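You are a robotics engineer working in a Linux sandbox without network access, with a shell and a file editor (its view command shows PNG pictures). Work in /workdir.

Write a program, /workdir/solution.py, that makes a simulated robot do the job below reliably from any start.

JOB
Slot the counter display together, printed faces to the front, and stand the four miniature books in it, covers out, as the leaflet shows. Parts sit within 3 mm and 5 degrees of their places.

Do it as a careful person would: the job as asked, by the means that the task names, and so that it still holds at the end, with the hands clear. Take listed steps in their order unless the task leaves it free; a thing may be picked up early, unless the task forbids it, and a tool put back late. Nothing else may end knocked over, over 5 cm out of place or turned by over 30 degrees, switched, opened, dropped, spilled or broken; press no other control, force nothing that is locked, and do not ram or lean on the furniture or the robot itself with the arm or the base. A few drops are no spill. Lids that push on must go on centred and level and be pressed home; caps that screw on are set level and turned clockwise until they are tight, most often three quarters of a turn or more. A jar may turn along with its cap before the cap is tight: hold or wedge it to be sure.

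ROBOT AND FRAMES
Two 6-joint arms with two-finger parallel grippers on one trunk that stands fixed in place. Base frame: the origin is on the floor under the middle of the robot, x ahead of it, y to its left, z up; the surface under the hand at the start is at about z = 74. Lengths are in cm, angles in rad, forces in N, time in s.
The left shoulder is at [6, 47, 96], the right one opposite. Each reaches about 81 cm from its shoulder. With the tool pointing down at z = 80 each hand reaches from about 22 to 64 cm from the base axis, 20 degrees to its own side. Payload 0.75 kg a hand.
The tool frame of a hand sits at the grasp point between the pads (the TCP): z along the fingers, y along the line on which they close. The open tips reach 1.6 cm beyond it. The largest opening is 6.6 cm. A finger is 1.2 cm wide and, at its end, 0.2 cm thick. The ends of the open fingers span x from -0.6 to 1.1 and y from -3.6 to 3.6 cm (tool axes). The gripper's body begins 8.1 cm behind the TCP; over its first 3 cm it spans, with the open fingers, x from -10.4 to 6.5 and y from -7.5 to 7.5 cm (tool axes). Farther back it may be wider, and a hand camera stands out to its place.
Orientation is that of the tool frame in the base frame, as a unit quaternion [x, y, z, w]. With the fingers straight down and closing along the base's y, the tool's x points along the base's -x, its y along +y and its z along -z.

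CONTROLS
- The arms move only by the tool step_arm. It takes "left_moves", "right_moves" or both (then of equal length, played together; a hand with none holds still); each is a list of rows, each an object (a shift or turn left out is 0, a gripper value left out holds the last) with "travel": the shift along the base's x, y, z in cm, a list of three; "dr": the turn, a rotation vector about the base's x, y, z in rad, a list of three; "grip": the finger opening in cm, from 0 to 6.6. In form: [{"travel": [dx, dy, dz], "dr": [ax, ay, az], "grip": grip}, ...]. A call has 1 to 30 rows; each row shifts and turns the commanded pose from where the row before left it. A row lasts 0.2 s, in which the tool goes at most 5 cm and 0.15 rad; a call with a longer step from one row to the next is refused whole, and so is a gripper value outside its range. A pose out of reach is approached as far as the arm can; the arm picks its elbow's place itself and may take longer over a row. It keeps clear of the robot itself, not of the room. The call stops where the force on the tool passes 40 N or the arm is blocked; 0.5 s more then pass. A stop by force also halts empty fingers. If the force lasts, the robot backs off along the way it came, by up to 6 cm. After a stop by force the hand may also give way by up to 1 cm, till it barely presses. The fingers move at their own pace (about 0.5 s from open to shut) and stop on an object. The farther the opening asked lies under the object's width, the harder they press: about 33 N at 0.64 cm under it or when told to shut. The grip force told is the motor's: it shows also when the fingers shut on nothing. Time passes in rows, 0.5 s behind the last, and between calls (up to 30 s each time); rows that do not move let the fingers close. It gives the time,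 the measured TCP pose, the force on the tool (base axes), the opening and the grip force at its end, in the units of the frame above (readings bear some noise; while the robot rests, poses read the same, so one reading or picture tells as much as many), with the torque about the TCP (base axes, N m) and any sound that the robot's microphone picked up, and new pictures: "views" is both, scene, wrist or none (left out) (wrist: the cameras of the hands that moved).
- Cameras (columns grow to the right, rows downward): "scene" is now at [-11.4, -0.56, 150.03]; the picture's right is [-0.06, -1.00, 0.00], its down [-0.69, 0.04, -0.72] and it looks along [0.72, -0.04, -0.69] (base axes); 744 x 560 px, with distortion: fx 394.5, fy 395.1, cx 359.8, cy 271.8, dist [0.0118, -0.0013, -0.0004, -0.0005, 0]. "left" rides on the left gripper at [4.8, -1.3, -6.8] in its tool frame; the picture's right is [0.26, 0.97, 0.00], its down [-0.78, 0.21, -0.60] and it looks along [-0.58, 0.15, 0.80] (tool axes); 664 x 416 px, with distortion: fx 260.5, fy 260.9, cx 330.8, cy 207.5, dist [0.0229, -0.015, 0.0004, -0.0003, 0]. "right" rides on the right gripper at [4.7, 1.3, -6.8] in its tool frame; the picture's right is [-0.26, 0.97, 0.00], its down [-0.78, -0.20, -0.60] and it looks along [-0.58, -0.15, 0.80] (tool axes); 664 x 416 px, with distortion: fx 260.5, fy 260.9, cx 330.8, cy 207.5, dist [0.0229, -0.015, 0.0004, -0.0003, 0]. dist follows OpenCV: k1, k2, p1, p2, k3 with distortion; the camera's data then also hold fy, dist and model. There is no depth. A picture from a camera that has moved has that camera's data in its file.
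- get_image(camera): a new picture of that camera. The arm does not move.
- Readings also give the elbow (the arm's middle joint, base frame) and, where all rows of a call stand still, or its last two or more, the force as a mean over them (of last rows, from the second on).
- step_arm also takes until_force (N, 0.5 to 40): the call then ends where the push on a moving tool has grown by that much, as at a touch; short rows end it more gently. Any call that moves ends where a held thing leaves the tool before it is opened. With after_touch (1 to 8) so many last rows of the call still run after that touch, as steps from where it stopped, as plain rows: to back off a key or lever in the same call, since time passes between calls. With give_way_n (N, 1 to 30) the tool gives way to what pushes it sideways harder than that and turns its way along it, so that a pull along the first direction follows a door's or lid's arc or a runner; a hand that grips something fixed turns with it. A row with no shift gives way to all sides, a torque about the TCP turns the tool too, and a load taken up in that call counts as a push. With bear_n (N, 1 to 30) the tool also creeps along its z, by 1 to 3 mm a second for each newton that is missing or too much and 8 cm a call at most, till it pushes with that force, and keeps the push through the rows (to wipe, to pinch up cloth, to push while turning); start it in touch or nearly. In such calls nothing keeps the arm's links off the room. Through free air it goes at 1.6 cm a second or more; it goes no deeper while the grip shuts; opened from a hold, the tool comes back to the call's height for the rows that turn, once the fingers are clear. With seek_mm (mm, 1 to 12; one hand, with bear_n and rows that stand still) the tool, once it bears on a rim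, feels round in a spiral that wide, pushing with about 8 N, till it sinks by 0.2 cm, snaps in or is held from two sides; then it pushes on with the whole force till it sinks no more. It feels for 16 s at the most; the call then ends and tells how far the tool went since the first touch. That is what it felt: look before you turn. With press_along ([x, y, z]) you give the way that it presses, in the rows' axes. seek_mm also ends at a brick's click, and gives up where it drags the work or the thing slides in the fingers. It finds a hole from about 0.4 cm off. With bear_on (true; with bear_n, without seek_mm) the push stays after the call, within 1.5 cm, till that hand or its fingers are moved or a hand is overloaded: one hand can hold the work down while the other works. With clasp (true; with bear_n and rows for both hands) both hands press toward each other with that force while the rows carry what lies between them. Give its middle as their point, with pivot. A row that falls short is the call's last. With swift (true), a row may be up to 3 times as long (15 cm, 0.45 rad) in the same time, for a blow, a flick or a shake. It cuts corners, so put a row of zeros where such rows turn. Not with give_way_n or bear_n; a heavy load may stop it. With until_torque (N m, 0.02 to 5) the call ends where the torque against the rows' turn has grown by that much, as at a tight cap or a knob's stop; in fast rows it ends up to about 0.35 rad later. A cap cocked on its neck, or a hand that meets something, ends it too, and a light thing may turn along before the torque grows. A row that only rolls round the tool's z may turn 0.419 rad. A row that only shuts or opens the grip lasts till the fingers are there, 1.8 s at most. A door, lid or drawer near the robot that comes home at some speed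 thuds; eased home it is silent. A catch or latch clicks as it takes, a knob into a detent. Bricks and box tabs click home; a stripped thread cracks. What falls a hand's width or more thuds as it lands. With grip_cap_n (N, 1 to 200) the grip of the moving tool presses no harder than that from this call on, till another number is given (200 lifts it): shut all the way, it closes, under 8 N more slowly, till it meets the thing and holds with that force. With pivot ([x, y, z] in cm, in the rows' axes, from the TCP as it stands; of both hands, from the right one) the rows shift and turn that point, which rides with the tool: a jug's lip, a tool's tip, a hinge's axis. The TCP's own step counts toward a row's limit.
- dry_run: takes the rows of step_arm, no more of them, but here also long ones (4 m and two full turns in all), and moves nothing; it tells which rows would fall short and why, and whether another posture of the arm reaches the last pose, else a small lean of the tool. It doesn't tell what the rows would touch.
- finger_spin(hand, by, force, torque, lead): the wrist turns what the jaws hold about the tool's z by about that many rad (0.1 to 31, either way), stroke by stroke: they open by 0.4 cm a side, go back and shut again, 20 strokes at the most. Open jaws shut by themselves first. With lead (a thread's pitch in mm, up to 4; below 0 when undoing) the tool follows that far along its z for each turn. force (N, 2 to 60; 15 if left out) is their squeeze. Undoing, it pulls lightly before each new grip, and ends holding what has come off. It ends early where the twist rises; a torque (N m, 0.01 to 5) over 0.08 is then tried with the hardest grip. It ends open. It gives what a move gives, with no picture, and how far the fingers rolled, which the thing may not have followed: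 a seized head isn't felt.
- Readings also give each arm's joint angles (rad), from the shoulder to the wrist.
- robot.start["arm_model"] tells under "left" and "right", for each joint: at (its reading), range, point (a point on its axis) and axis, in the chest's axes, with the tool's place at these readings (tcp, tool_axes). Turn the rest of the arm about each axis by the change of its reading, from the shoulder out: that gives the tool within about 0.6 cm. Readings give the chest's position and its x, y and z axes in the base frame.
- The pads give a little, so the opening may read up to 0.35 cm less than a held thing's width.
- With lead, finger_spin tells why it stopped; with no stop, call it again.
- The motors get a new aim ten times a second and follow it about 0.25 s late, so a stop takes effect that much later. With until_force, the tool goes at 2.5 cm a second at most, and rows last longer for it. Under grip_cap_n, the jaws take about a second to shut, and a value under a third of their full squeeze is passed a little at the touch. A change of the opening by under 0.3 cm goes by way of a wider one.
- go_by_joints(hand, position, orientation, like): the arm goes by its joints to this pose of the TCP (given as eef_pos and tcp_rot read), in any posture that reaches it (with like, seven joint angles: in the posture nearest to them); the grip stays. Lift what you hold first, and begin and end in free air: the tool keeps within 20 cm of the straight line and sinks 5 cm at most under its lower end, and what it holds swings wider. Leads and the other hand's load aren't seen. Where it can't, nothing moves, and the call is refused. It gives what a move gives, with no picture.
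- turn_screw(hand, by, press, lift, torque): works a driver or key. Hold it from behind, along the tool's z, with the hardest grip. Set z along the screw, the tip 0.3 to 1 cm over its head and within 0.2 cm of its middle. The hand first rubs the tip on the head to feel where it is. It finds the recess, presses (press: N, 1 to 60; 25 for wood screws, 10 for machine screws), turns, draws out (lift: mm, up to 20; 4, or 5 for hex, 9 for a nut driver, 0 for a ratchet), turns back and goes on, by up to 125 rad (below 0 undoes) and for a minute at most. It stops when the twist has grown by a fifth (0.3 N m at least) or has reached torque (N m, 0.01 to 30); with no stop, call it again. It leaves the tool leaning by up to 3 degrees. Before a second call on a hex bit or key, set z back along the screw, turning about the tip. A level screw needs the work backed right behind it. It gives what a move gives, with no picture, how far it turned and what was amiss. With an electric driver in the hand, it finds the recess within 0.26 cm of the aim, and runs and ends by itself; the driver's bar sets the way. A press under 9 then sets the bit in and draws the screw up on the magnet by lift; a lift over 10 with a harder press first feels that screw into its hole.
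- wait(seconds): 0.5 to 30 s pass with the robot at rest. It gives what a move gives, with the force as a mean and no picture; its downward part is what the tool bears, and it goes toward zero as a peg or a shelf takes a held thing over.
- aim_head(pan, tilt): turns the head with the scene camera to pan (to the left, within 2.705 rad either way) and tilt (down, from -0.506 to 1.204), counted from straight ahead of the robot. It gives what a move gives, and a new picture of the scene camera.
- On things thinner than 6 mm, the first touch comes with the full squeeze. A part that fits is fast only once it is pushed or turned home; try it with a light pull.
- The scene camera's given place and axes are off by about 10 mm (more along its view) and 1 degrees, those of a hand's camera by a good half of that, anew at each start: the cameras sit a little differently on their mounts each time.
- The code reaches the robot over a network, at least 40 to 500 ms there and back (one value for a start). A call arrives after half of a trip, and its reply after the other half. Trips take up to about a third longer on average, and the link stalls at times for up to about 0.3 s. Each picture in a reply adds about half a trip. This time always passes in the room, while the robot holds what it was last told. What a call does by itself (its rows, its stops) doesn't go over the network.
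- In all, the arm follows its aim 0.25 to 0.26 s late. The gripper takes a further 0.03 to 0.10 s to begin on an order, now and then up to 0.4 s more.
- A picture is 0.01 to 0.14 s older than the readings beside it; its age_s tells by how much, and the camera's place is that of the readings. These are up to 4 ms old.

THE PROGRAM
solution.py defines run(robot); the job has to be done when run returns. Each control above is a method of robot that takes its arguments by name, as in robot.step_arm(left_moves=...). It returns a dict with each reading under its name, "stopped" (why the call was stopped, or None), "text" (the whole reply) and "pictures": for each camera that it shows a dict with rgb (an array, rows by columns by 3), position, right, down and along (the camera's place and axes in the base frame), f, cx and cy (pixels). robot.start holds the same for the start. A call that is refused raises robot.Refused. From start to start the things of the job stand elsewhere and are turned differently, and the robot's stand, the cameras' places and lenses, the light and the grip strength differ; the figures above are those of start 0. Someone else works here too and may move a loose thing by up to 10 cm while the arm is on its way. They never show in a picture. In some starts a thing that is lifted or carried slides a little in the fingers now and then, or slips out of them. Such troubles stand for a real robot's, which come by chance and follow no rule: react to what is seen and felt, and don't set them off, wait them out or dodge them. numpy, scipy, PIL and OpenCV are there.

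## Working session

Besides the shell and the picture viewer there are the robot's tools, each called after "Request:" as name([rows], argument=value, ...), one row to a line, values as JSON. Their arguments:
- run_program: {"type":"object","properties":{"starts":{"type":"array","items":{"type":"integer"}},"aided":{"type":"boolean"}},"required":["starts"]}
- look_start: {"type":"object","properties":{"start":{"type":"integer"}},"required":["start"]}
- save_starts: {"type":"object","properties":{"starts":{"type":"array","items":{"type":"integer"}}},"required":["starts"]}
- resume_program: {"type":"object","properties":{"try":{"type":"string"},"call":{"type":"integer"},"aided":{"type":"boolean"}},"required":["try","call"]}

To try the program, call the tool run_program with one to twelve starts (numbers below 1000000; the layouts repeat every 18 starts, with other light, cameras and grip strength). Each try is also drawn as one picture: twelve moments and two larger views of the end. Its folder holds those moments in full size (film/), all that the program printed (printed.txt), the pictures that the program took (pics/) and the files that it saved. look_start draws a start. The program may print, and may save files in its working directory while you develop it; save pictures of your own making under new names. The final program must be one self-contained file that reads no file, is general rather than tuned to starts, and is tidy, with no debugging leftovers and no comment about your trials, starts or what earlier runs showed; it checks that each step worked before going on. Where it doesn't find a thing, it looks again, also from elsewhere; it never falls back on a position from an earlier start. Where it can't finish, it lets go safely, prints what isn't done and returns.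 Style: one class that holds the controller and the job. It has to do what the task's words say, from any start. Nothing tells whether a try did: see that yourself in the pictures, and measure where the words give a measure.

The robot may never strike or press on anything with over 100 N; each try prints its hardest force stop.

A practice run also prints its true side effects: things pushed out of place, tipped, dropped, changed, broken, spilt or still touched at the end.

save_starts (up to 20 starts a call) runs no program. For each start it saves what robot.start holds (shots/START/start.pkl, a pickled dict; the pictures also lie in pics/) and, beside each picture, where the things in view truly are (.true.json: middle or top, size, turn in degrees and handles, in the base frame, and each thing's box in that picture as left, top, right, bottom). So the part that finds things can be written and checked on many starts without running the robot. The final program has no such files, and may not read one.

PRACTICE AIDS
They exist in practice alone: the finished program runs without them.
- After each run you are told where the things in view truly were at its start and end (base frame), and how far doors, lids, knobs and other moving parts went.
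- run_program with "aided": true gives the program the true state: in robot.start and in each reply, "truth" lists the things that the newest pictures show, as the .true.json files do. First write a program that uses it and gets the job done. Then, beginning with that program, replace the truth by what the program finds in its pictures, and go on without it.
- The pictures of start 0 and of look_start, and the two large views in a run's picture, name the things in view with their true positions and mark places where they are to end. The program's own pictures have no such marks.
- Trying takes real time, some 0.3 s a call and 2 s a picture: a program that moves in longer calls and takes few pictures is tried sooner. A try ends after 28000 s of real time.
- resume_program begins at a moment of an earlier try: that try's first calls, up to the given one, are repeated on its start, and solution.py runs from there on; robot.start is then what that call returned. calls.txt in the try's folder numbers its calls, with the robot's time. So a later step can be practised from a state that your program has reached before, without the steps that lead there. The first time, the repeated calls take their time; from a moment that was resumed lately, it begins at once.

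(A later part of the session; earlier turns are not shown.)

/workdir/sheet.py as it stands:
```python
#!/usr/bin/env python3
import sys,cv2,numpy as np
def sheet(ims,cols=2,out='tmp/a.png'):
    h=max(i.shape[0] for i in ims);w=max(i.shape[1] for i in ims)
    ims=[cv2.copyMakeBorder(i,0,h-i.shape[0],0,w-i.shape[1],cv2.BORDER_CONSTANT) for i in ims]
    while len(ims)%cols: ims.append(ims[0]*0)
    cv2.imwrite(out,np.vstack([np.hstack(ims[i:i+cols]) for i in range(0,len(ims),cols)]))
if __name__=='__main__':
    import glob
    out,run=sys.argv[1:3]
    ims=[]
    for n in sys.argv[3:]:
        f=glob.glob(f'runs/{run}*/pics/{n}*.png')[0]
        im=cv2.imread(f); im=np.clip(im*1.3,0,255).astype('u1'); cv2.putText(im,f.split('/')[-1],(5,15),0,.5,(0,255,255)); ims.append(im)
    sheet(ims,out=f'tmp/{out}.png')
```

Request:
run_program(starts=[136,137,138,139,140,141,142,143,144,145,146,147], aided=true)

```text
start 136: the program ran to its end; ended at 1020 s after 451 calls; force stops 0; side effects: none; picture: runs/032_start136/film.png
truly, at the start (base frame, cm): display plinth middle [46.4, 3.2, 75.0], turned -139.0 degrees; side panel middle [57.0, 32.1, 82.5], turned -84.0 degrees; side panel middle [57.8, 25.2, 82.5], turned -84.0 degrees; front lip middle [38.2, -25.5, 76.6], turned -83.0 degrees; middle panel middle [57.8, -23.2, 79.2], turned -83.0 degrees; back panel middle [63.6, -22.5, 83.3], turned -83.0 degrees; card step middle [45.1, -29.9, 77.8], turned -81.0 degrees; header sign middle [51.6, -23.9, 78.8], turned -83.0 degrees; red miniature book middle [47.5, 23.1, 78.9], turned -174.0 degrees; green miniature book middle [41.5, 33.4, 78.9], turned 72.0 degrees; yellow miniature book middle [47.3, 34.3, 78.9], turned -161.0 degrees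; blue miniature book middle [41.0, 22.4, 78.9], turned -174.0 degrees; cross panel holder middle [51.1, -24.0, 75.0], turned -83.0 degrees; side panel holder middle [51.4, 28.3, 75.1], turned -84.0 degrees
truly, at the end (base frame, cm): display plinth middle [40.5, -1.5, 75.0], turned -148.0 degrees; side panel middle [34.2, -5.5, 82.3], turned -148.0 degrees; side panel middle [46.9, 2.4, 82.3], turned -148.0 degrees; front lip middle [38.1, 2.4, 77.8], turned -148.0 degrees; middle panel middle [40.1, -0.9, 80.4], turned -148.0 degrees; back panel middle [42.5, -4.8, 84.5], turned -148.0 degrees; card step middle [41.4, -2.9, 79.0], turned 32.0 degrees; header sign middle [42.6, -4.8, 95.0], turned -148.0 degrees; red miniature book middle [44.4, -0.8, 86.1], turned 122.0 degrees; green miniature book middle [38.4, -4.7, 86.1], turned 123.0 degrees; yellow miniature book middle [42.2, 2.6, 80.1], turned 123.0 degrees; blue miniature book middle [36.1, -1.2, 80.1], turned 123.0 degrees; side panel holder middle [51.4, 28.3, 75.1], turned -84.0 degrees; cross panel holder middle [51.4, -24.0, 75.0], turned -83.0 degrees
The display is assembled and the books are in it.

start 137: the program ran to its end; ended at 1062 s after 473 calls; force stops 0; side effects: none; picture: runs/032_start137/film.png
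truly, at the start (base frame, cm): display plinth middle [46.5, -1.7, 75.0], turned -157.0 degrees; side panel middle [59.0, 27.8, 82.5], turned -86.0 degrees; side panel middle [59.4, 20.8, 82.5], turned -86.0 degrees; front lip middle [41.2, -27.4, 76.6], turned -103.0 degrees; middle panel middle [60.5, -31.7, 79.2], turned -103.0 degrees; back panel middle [66.1, -33.0, 83.3], turned -103.0 degrees; card step middle [47.5, -28.8, 77.8], turned -103.0 degrees; header sign middle [54.3, -30.3, 78.8], turned -103.0 degrees; red miniature book middle [49.0, 19.3, 78.9], turned -176.0 degrees; green miniature book middle [41.9, 28.2, 78.9], turned -176.0 degrees; yellow miniature book middle [48.4, 28.7, 78.9], turned -176.0 degrees; blue miniature book middle [42.5, 18.8, 78.9], turned -176.0 degrees; cross panel holder middle [53.9, -30.2, 75.0], turned -103.0 degrees
truly, at the end (base frame, cm): display plinth middle [41.3, -5.9, 75.0], turned -148.0 degrees; side panel middle [34.8, -9.8, 82.3], turned -148.0 degrees; side panel middle [47.6, -2.0, 82.3], turned -148.0 degrees; front lip middle [38.9, -2.0, 77.8], turned -148.0 degrees; middle panel middle [40.8, -5.2, 80.4], turned -148.0 degrees; back panel middle [43.2, -9.1, 84.5], turned -149.0 degrees; card step middle [42.0, -7.2, 79.0], turned 32.0 degrees; header sign middle [43.3, -9.1, 95.0], turned -149.0 degrees; red miniature book middle [45.1, -5.3, 86.1], turned 122.0 degrees; green miniature book middle [39.0, -9.0, 86.1], turned 122.0 degrees; yellow miniature book middle [42.9, -1.7, 80.1], turned 123.0 degrees; blue miniature book middle [36.9, -5.5, 80.1], turned 123.0 degrees; cross panel holder middle [53.8, -30.2, 75.0], turned -103.0 degrees; side panel holder middle [53.2, 24.3, 75.1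], turned -86.0 degrees
The display is assembled and the books are in it.

start 138: the program ran to its end; ended at 960 s after 458 calls; force stops 0; side effects: none; picture: runs/032_start138/film.png
truly, at the start (base frame, cm): display plinth middle [47.3, -0.1, 75.0], turned 40.0 degrees; side panel middle [54.0, 31.7, 82.5], turned -88.0 degrees; side panel middle [54.2, 24.7, 82.5], turned -88.0 degrees; front lip middle [34.5, -30.6, 76.6], turned -75.0 degrees; middle panel middle [53.6, -25.6, 79.2], turned -75.0 degrees; back panel middle [59.2, -24.1, 83.3], turned -75.0 degrees; card step middle [40.2, -27.6, 77.8], turned 98.0 degrees; header sign middle [47.5, -27.2, 78.8], turned -75.0 degrees; red miniature book middle [43.7, 23.5, 78.9], turned -178.0 degrees; green miniature book middle [35.3, 30.6, 78.9], turned -159.0 degrees; yellow miniature book middle [43.4, 32.9, 78.9], turned -178.0 degrees; blue miniature book middle [37.2, 23.3, 78.9], turned -178.0 degrees; cross panel holder middle [47.0, -27.3, 75.0], turned -75.0 degrees; side panel holder middle [48.1, 28.4, 75.1], turned -88.0 degrees
truly, at the end (base frame, cm): display plinth middle [36.3, -5.4, 75.0], turned -152.0 degrees; side panel middle [29.7, -8.9, 82.3], turned -152.0 degrees; side panel middle [42.9, -1.8, 82.3], turned -152.0 degrees; front lip middle [34.1, -1.3, 77.8], turned -152.0 degrees; middle panel middle [35.9, -4.7, 80.4], turned -152.0 degrees; back panel middle [38.1, -8.7, 84.5], turned -152.0 degrees; card step middle [37.1, -6.8, 79.0], turned -152.0 degrees; header sign middle [38.1, -8.8, 95.0], turned -152.0 degrees; red miniature book middle [40.2, -5.1, 86.1], turned 119.0 degrees; green miniature book middle [33.9, -8.4, 86.1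], turned 118.0 degrees; yellow miniature book middle [38.3, -1.3, 80.1], turned 119.0 degrees; blue miniature book middle [32.0, -4.7, 80.1], turned 118.0 degrees; cross panel holder middle [47.0, -27.3, 75.0], turned -75.0 degrees; side panel holder middle [48.1, 28.4, 75.1], turned -88.0 degrees
The display is assembled and the books are in it.

start 139: the program ran to its end; ended at 1141 s after 541 calls; force stops 0; side effects: none; picture: runs/032_start139/film.png
truly, at the start (base frame, cm): display plinth middle [42.6, 9.1, 75.0], turned -7.0 degrees; side panel middle [52.3, 34.9, 82.5], turned -84.0 degrees; side panel middle [52.9, 27.9, 82.5], turned -84.0 degrees; front lip middle [33.6, -20.2, 76.6], turned -91.0 degrees; middle panel middle [53.4, -20.4, 79.2], turned -91.0 degrees; back panel middle [59.2, -20.5, 83.3], turned -91.0 degrees; card step middle [36.1, -6.1, 77.0], turned 2.0 degrees; header sign middle [47.1, -20.4, 78.8], turned -91.0 degrees; red miniature book middle [42.6, 26.0, 78.9], turned -174.0 degrees; green miniature book middle [35.2, 34.8, 78.9], turned -174.0 degrees; yellow miniature book middle [41.7, 35.4, 78.9], turned -174.0 degrees; blue miniature book middle [36.1, 25.4, 78.9], turned -174.0 degrees; cross panel holder middle [46.6, -20.4, 75.0], turned -91.0 degrees; side panel holder middle [46.6, 31.2, 75.1], turned -84.0 degrees
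truly, at the end (base frame, cm): display plinth middle [37.2, 3.6, 75.0], turned -144.0 degrees; side panel middle [31.0, -0.7, 82.3], turned -145.0 degrees; side panel middle [43.2, 8.0, 82.3], turned -145.0 degrees; front lip middle [34.5, 7.4, 77.8], turned -144.0 degrees; middle panel middle [36.7, 4.3, 80.4], turned -144.0 degrees; back panel middle [39.3, 0.5, 84.5], turned -144.0 degrees; card step middle [38.0, 2.3, 79.0], turned -144.0 degrees; header sign middle [39.3, 0.5, 95.0], turned -145.0 degrees; red miniature book middle [40.9, 4.5, 86.1], turned 126.0 degrees; green miniature book middle [35.1, 0.3, 86.1], turned 125.0 degrees; yellow miniature book middle [38.6, 8.0, 80.1], turned 126.0 degrees; blue miniature book middle [32.6, 3.7, 80.1], turned 126.0 degrees; side panel holder middle [46.6, 31.2, 75.1], turned -84.0 degrees; cross panel holder middle [46.7, -20.4, 75.0], turned -91.0 degrees
Trouble: the yellow is not where it was
Trouble: the yellow is not where it was
Trouble: the yellow is not where it was
Trouble: the yellow is not where it was
The display is assembled and the books are in it.

start 140: the program ran to its end; ended at 1026 s after 477 calls; force stops 0; side effects: none; picture: runs/032_start140/film.png
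truly, at the start (base frame, cm): display plinth middle [54.1, 4.6, 75.0], turned -179.0 degrees; side panel middle [57.6, 31.8, 82.5], turned -83.0 degrees; side panel middle [58.5, 24.9, 82.5], turned -83.0 degrees; front lip middle [39.6, -17.4, 76.6], turned -103.0 degrees; middle panel middle [58.9, -21.7, 79.2], turned -103.0 degrees; back panel middle [64.5, -23.0, 83.3], turned -103.0 degrees; card step middle [45.4, -22.0, 77.8], turned -77.0 degrees; header sign middle [52.7, -20.3, 78.8], turned -103.0 degrees; red miniature book middle [48.2, 22.7, 78.9], turned -173.0 degrees; green miniature book middle [40.5, 31.2, 78.9], turned -173.0 degrees; yellow miniature book middle [47.0, 32.0, 78.9], turned -173.0 degrees; blue miniature book middle [41.7, 21.8, 78.9], turned -173.0 degrees; cross panel holder middle [52.2, -20.2, 75.0], turned -103.0 degrees
truly, at the end (base frame, cm): display plinth middle [39.2, 2.7, 75.0], turned -150.0 degrees; side panel middle [32.7, -1.0, 82.3], turned -150.0 degrees; side panel middle [45.6, 6.5, 82.3], turned -150.0 degrees; front lip middle [36.8, 6.8, 77.8], turned -150.0 degrees; middle panel middle [38.7, 3.4, 80.4], turned -150.0 degrees; back panel middle [41.1, -0.6, 84.5], turned -150.0 degrees; card step middle [39.8, 1.3, 79.0], turned 31.0 degrees; header sign middle [41.1, -0.5, 95.0], turned -150.0 degrees; red miniature book middle [43.1, 3.4, 86.1], turned 121.0 degrees; green miniature book middle [36.8, -0.4, 86.1], turned 121.0 degrees; yellow miniature book middle [40.9, 6.8, 80.1], turned 121.0 degrees; blue miniature book middle [34.7, 3.2, 80.1], turned 122.0 degrees; side panel holder middle [52.1, 27.9, 75.1], turned -83.0 degrees; cross panel holder middle [52.2, -20.2, 75.0], turned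 -103.0 degrees
The display is assembled and the books are in it.

start 141: the program ran to its end; ended at 1177 s after 539 calls; force stops 0; side effects: none; picture: runs/032_start141/film.png
truly, at the start (base frame, cm): display plinth middle [37.5, -5.6, 75.0], turned 93.0 degrees; side panel middle [51.8, 26.8, 82.5], turned -94.0 degrees; side panel middle [51.4, 19.8, 82.5], turned -94.0 degrees; front lip middle [34.3, -30.2, 76.6], turned -94.0 degrees; middle panel middle [54.1, -31.4, 79.2], turned -94.0 degrees; back panel middle [59.9, -31.8, 83.3], turned -94.0 degrees; card step middle [40.8, -30.6, 77.8], turned -94.0 degrees; header sign middle [47.8, -31.0, 78.8], turned -94.0 degrees; red miniature book middle [39.5, 17.8, 78.9], turned 124.0 degrees; green miniature book middle [35.0, 28.6, 78.9], turned 176.0 degrees; yellow miniature book middle [41.5, 29.0, 78.9], turned 176.0 degrees; blue miniature book middle [34.4, 20.1, 78.9], turned 176.0 degrees; cross panel holder middle [47.3, -31.0, 75.0], turned -94.0 degrees; side panel holder middle [45.6, 24.1, 75.1], turned -94.0 degrees
truly, at the end (base frame, cm): display plinth middle [36.7, -6.0, 75.0], turned -150.0 degrees; side panel middle [30.2, -9.8, 82.3], turned -150.0 degrees; side panel middle [43.1, -2.2, 82.3], turned -150.0 degrees; front lip middle [34.3, -2.0, 77.8], turned -150.0 degrees; middle panel middle [36.3, -5.3, 80.4], turned -150.0 degrees; back panel middle [38.6, -9.3, 84.5], turned -150.0 degrees; card step middle [37.5, -7.3, 79.0], turned 30.0 degrees; header sign middle [38.5, -9.4, 95.0], turned -150.0 degrees; red miniature book middle [40.5, -5.5, 86.1], turned 122.0 degrees; green miniature book middle [34.4, -9.2, 86.1], turned 120.0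 degrees; yellow miniature book middle [38.5, -1.8, 80.1], turned 121.0 degrees; blue miniature book middle [32.2, -5.5, 80.1], turned 121.0 degrees; cross panel holder middle [47.3, -31.0, 75.0], turned -94.0 degrees; side panel holder middle [45.6, 24.1, 75.1], turned -94.0 degrees
The display is assembled and the books are in it.

start 142: the program ran to its end; ended at 1094 s after 494 calls; force stops 0; side effects: none; picture: runs/032_start142/film.png
truly, at the start (base frame, cm): display plinth middle [53.8, -1.2, 75.0], turned -63.0 degrees; side panel middle [50.7, 25.9, 82.5], turned -92.0 degrees; side panel middle [50.5, 18.9, 82.5], turned -92.0 degrees; front lip middle [34.3, -27.0, 76.6], turned -87.0 degrees; middle panel middle [54.1, -26.0, 79.2], turned -87.0 degrees; back panel middle [59.9, -25.7, 83.3], turned -87.0 degrees; card step middle [34.9, 0.5, 77.0], turned 100.0 degrees; header sign middle [47.8, -26.3, 78.8], turned -87.0 degrees; red miniature book middle [40.0, 18.4, 78.9], turned 178.0 degrees; green miniature book middle [33.8, 28.0, 78.9], turned 178.0 degrees; yellow miniature book middle [39.5, 26.7, 78.9], turned -5.0 degrees; blue miniature book middle [33.5, 18.6, 78.9], turned 178.0 degrees; side panel holder middle [44.6, 22.9, 75.1], turned -92.0 degrees; cross panel holder middle [47.3, -26.3, 75.0], turned -87.0 degrees
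truly, at the end (base frame, cm): display plinth middle [37.1, -3.2, 75.0], turned -146.0 degrees; side panel middle [30.8, -7.4, 82.3], turned -146.0 degrees; side panel middle [43.3, 0.9, 82.3], turned -146.0 degrees; front lip middle [34.6, 0.6, 77.8], turned -146.0 degrees; middle panel middle [36.7, -2.6, 80.4], turned -146.0 degrees; back panel middle [39.2, -6.4, 84.5], turned -146.0 degrees; card step middle [38.0, -4.5, 79.0], turned -146.0 degrees; header sign middle [39.2, -6.4, 95.0], turned -146.0 degrees; red miniature book middle [40.9, -2.4, 86.1], turned 125.0 degrees; green miniature book middle [35.0, -6.4, 86.1], turned 124.0 degrees; yellow miniature book middle [38.6, 1.1, 80.1], turned 124.0 degrees; blue miniature book middle [32.6, -3.1, 80.1], turned 124.0 degrees; side panel holder middle [44.7, 22.9, 75.1], turned -92.0 degrees; cross panel holder middle [47.3, -26.3, 75.0], turned -87.0 degrees
The display is assembled and the books are in it.

start 143: the program ran to its end; ended at 1035 s after 497 calls; force stops 0; side effects: none; picture: runs/032_start143/film.png
truly, at the start (base frame, cm): display plinth middle [52.5, -5.1, 75.0], turned -63.0 degrees; side panel middle [52.6, 27.8, 82.5], turned -84.0 degrees; side panel middle [53.2, 20.9, 82.5], turned -84.0 degrees; front lip middle [35.0, -32.8, 76.6], turned -85.0 degrees; middle panel middle [54.8, -31.2, 79.2], turned -85.0 degrees; back panel middle [60.5, -30.7, 83.3], turned -85.0 degrees; card step middle [29.3, -29.7, 77.0], turned 87.0 degrees; header sign middle [48.5, -31.7, 78.8], turned -85.0 degrees; red miniature book middle [42.9, 19.0, 78.9], turned -174.0 degrees; green miniature book middle [33.8, 28.8, 78.9], turned -114.0 degrees; yellow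 miniature book middle [42.0, 28.4, 78.9], turned -174.0 degrees; blue miniature book middle [36.4, 18.4, 78.9], turned -174.0 degrees; cross panel holder middle [48.0, -31.7, 75.0], turned -85.0 degrees; side panel holder middle [46.9, 24.1, 75.1], turned -84.0 degrees
truly, at the end (base frame, cm): display plinth middle [35.9, -5.5, 75.0], turned -148.0 degrees; side panel middle [29.6, -9.5, 82.3], turned -148.0 degrees; side panel middle [42.3, -1.5, 82.3], turned -148.0 degrees; front lip middle [33.5, -1.6, 77.8], turned -148.0 degrees; middle panel middle [35.5, -4.8, 80.4], turned -148.0 degrees; back panel middle [38.0, -8.7, 84.5], turned -148.0 degrees; card step middle [36.8, -6.9, 79.0], turned -148.0 degrees; header sign middle [37.9, -8.8, 95.0], turned -148.0 degrees; red miniature book middle [39.8, -4.9, 86.1], turned 124.0 degrees; green miniature book middle [33.7, -8.7, 86.1], turned 122.0 degrees; yellow miniature book middle [37.6, -1.4, 80.1], turned 122.0 degrees; blue miniature book middle [31.5, -5.0, 80.1], turned 122.0 degrees; cross panel holder middle [48.0, -31.7, 75.0], turned -85.0 degrees; side panel holder middle [46.9, 24.1, 75.1], turned -84.0 degrees
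The display is assembled and the books are in it.

start 144: the program ran to its end; ended at 1107 s after 509 calls; force stops 0; side effects: none; picture: runs/032_start144/film.png
truly, at the start (base frame, cm): display plinth middle [55.6, 0.5, 75.0], turned 172.0 degrees; side panel middle [54.1, 24.6, 82.5], turned -95.0 degrees; side panel middle [53.4, 17.7, 82.5], turned -95.0 degrees; front lip middle [35.5, -30.0, 76.6], turned -87.0 degrees; middle panel middle [55.2, -28.8, 79.2], turned -87.0 degrees; back panel middle [61.0, -28.5, 83.3], turned -87.0 degrees; card step middle [35.7, -1.2, 77.0], turned -29.0 degrees; header sign middle [49.0, -29.2, 78.8], turned -87.0 degrees; red miniature book middle [42.9, 17.8, 78.9], turned 175.0 degrees; green miniature book middle [38.9, 27.4, 78.9], turned -19.0 degrees; yellow miniature book middle [43.8, 27.2, 78.9], turned 175.0 degrees; blue miniature book middle [36.4, 18.5, 78.9], turned 175.0 degrees; cross panel holder middle [48.5, -29.3, 75.0], turned -87.0 degrees; side panel holder middle [47.8, 22.1, 75.1], turned -95.0 degrees; counter display leaflet middle [77.5, -3.0, 87.3], turned -90.0 degrees
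truly, at the end (base frame, cm): display plinth middle [36.9, -5.2, 75.0], turned -146.0 degrees; side panel middle [30.7, -9.4, 82.3], turned -146.0 degrees; side panel middle [43.1, -1.0, 82.3], turned -146.0 degrees; front lip middle [34.3, -1.4, 77.8], turned -146.0 degrees; middle panel middle [36.4, -4.5, 80.4], turned -146.0 degrees; back panel middle [39.0, -8.3, 84.5], turned -146.0 degrees; card step middle [37.8, -6.5, 79.0], turned 34.0 degrees; header sign middle [39.0, -8.4, 95.0], turned -146.0 degrees; red miniature book middle [40.7, -4.4, 86.1], turned 125.0 degrees; green miniature book middle [34.8, -8.4, 86.1], turned 124.0 degrees; yellow miniature book middle [38.4, -0.9, 80.1], turned 125.0 degrees; blue miniature book middle [32.4, -4.9, 80.1], turned 125.0 degrees; cross panel holder middle [48.5, -29.3, 75.0], turned -87.0 degrees; side panel holder middle [47.8, 22.1, 75.1], turned -95.0 degrees
The display is assembled and the books are in it.

start 145: the program ran to its end; ended at 980 s after 456 calls; force stops 0; side effects: none; picture: runs/032_start145/film.png
truly, at the start (base frame, cm): display plinth middle [56.9, 3.0, 75.0], turned 85.0 degrees; side panel middle [57.2, 30.4, 82.5], turned -96.0 degrees; side panel middle [56.5, 23.4, 82.5], turned -96.0 degrees; front lip middle [39.5, -21.4, 76.6], turned -90.0 degrees; middle panel middle [59.3, -21.3, 79.2], turned -90.0 degrees; back panel middle [65.1, -21.2, 83.3], turned -90.0 degrees; card step middle [46.0, -21.4, 77.8], turned -90.0 degrees; header sign middle [53.0, -21.3, 78.8], turned -90.0 degrees; red miniature book middle [46.0, 23.7, 78.9], turned 174.0 degrees; green miniature book middle [40.5, 33.7, 78.9], turned 174.0 degrees; yellow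 miniature book middle [46.9, 33.0, 78.9], turned 174.0 degrees; blue miniature book middle [39.5, 24.4, 78.9], turned 174.0 degrees; side panel holder middle [50.9, 27.9, 75.1], turned -96.0 degrees; cross panel holder middle [52.5, -21.3, 75.0], turned -90.0 degrees
truly, at the end (base frame, cm): display plinth middle [40.0, 1.5, 75.0], turned -150.0 degrees; side panel middle [33.4, -2.2, 82.3], turned -150.0 degrees; side panel middle [46.5, 5.2, 82.3], turned -150.0 degrees; front lip middle [37.6, 5.5, 77.8], turned -151.0 degrees; middle panel middle [39.5, 2.2, 80.4], turned -151.0 degrees; back panel middle [41.8, -1.8, 84.5], turned -151.0 degrees; card step middle [40.6, 0.1, 79.0], turned 30.0 degrees; header sign middle [41.7, -1.9, 95.0], turned -151.0 degrees; red miniature book middle [43.8, 2.0, 86.1], turned 120.0 degrees; green miniature book middle [37.6, -1.6, 86.1], turned 120.0 degrees; yellow miniature book middle [41.7, 5.7, 80.1], turned 120.0 degrees; blue miniature book middle [35.6, 2.2, 80.1], turned 120.0 degrees; side panel holder middle [50.9, 27.9, 75.1], turned -96.0 degrees; cross panel holder middle [52.6, -21.3, 75.0], turned -90.0 degrees
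The display is assembled and the books are in it.

start 146: the program ran to its end; ended at 1208 s after 541 calls; force stops 0; side effects: none; picture: runs/032_start146/film.png
truly, at the start (base frame, cm): display plinth middle [55.7, 5.1, 75.0], turned 103.0 degrees; side panel middle [53.8, 32.5, 82.5], turned -91.0 degrees; side panel middle [53.8, 25.5, 82.5], turned -91.0 degrees; front lip middle [35.4, -25.9, 76.6], turned -95.0 degrees; middle panel middle [55.1, -27.7, 79.2], turned -95.0 degrees; back panel middle [60.9, -28.3, 83.3], turned -95.0 degrees; card step middle [38.1, -4.2, 77.0], turned 102.0 degrees; header sign middle [48.9, -27.2, 78.8], turned -95.0 degrees; red miniature book middle [42.1, 23.6, 78.9], turned -112.0 degrees; green miniature book middle [34.9, 33.3, 78.9], turned -111.0 degrees; yellow miniature book middle [42.5, 33.2, 78.9], turned -139.0 degrees; blue miniature book middle [36.7, 24.9, 78.9], turned 179.0 degrees; side panel holder middle [47.8, 29.4, 75.1], turned -91.0 degrees; cross panel holder middle [48.4, -27.1, 75.0], turned -95.0 degrees
truly, at the end (base frame, cm): display plinth middle [36.4, -3.5, 75.0], turned -152.0 degrees; side panel middle [29.8, -7.0, 82.3], turned -152.0 degrees; side panel middle [43.0, 0.1, 82.3], turned -152.0 degrees; front lip middle [34.2, 0.6, 77.8], turned -152.0 degrees; middle panel middle [36.0, -2.8, 80.4], turned -152.0 degrees; back panel middle [38.2, -6.8, 84.5], turned -152.0 degrees; card step middle [37.3, -4.8, 79.0], turned -152.0 degrees; header sign middle [38.1, -6.9, 95.0], turned -152.0 degrees; red miniature book middle [40.2, -3.1, 86.1], turned 118.0 degrees; green miniature book middle [33.9, -6.6, 86.1], turned 118.0 degrees;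 yellow miniature book middle [38.3, 0.5, 80.1], turned 118.0 degrees; blue miniature book middle [31.9, -2.7, 80.1], turned 118.0 degrees; side panel holder middle [47.8, 29.4, 75.1], turned -91.0 degrees; cross panel holder middle [48.4, -27.1, 75.0], turned -95.0 degrees
The display is assembled and the books are in it.

start 147: the program ran to its end; ended at 1373 s after 539 calls; force stops 0; side effects: none; picture: runs/032_start147/film.png
truly, at the start (base frame, cm): display plinth middle [48.7, -12.1, 75.0], turned -24.0 degrees; side panel middle [53.4, 17.2, 82.5], turned -93.0 degrees; side panel middle [53.0, 10.2, 82.5], turned -93.0 degrees; front lip middle [33.6, -45.3, 76.6], turned -77.0 degrees; middle panel middle [52.9, -41.0, 79.2], turned -77.0 degrees; back panel middle [58.5, -39.7, 83.3], turned -77.0 degrees; card step middle [31.8, -16.6, 77.0], turned -86.0 degrees; header sign middle [46.8, -42.4, 78.8], turned -77.0 degrees; red miniature book middle [43.7, 10.8, 78.9], turned -19.0 degrees; green miniature book middle [36.6, 19.8, 78.9], turned 177.0 degrees; yellow miniature book middle [43.1, 19.4, 78.9], turned 177.0 degrees; blue miniature book middle [36.0, 10.4, 78.9], turned 177.0 degrees; side panel holder middle [47.3, 14.5, 75.1], turned -93.0 degrees; cross panel holder middle [46.3, -42.5, 75.0], turned -77.0 degrees
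truly, at the end (base frame, cm): display plinth middle [35.7, -8.5, 75.0], turned -146.0 degrees; side panel middle [29.5, -12.7, 82.3], turned -146.0 degrees; side panel middle [41.9, -4.3, 82.3], turned -146.0 degrees; front lip middle [33.1, -4.7, 77.8], turned -146.0 degrees; middle panel middle [35.3, -7.9, 80.4], turned -146.0 degrees; back panel middle [37.8, -11.7, 84.5], turned -146.0 degrees; card step middle [36.5, -9.8, 79.0], turned -146.0 degrees; header sign middle [37.8, -11.7, 95.0], turned -146.0 degrees; red miniature book middle [39.5, -7.8, 86.1], turned 124.0 degrees; green miniature book middle [33.7, -11.8, 86.1], turned 124.0 degrees; yellow miniature book middle [37.1, -4.3, 80.1], turned 124.0 degrees; blue miniature book middle [31.3, -8.3, 80.1], turned 125.0 degrees; cross panel holder middle [46.3, -42.5, 75.0], turned -77.0 degrees; side panel holder middle [47.3, 14.5, 75.1], turned -93.0 degrees
Trouble: the step has slid in the fingers
The display is assembled and the books are in it.
```

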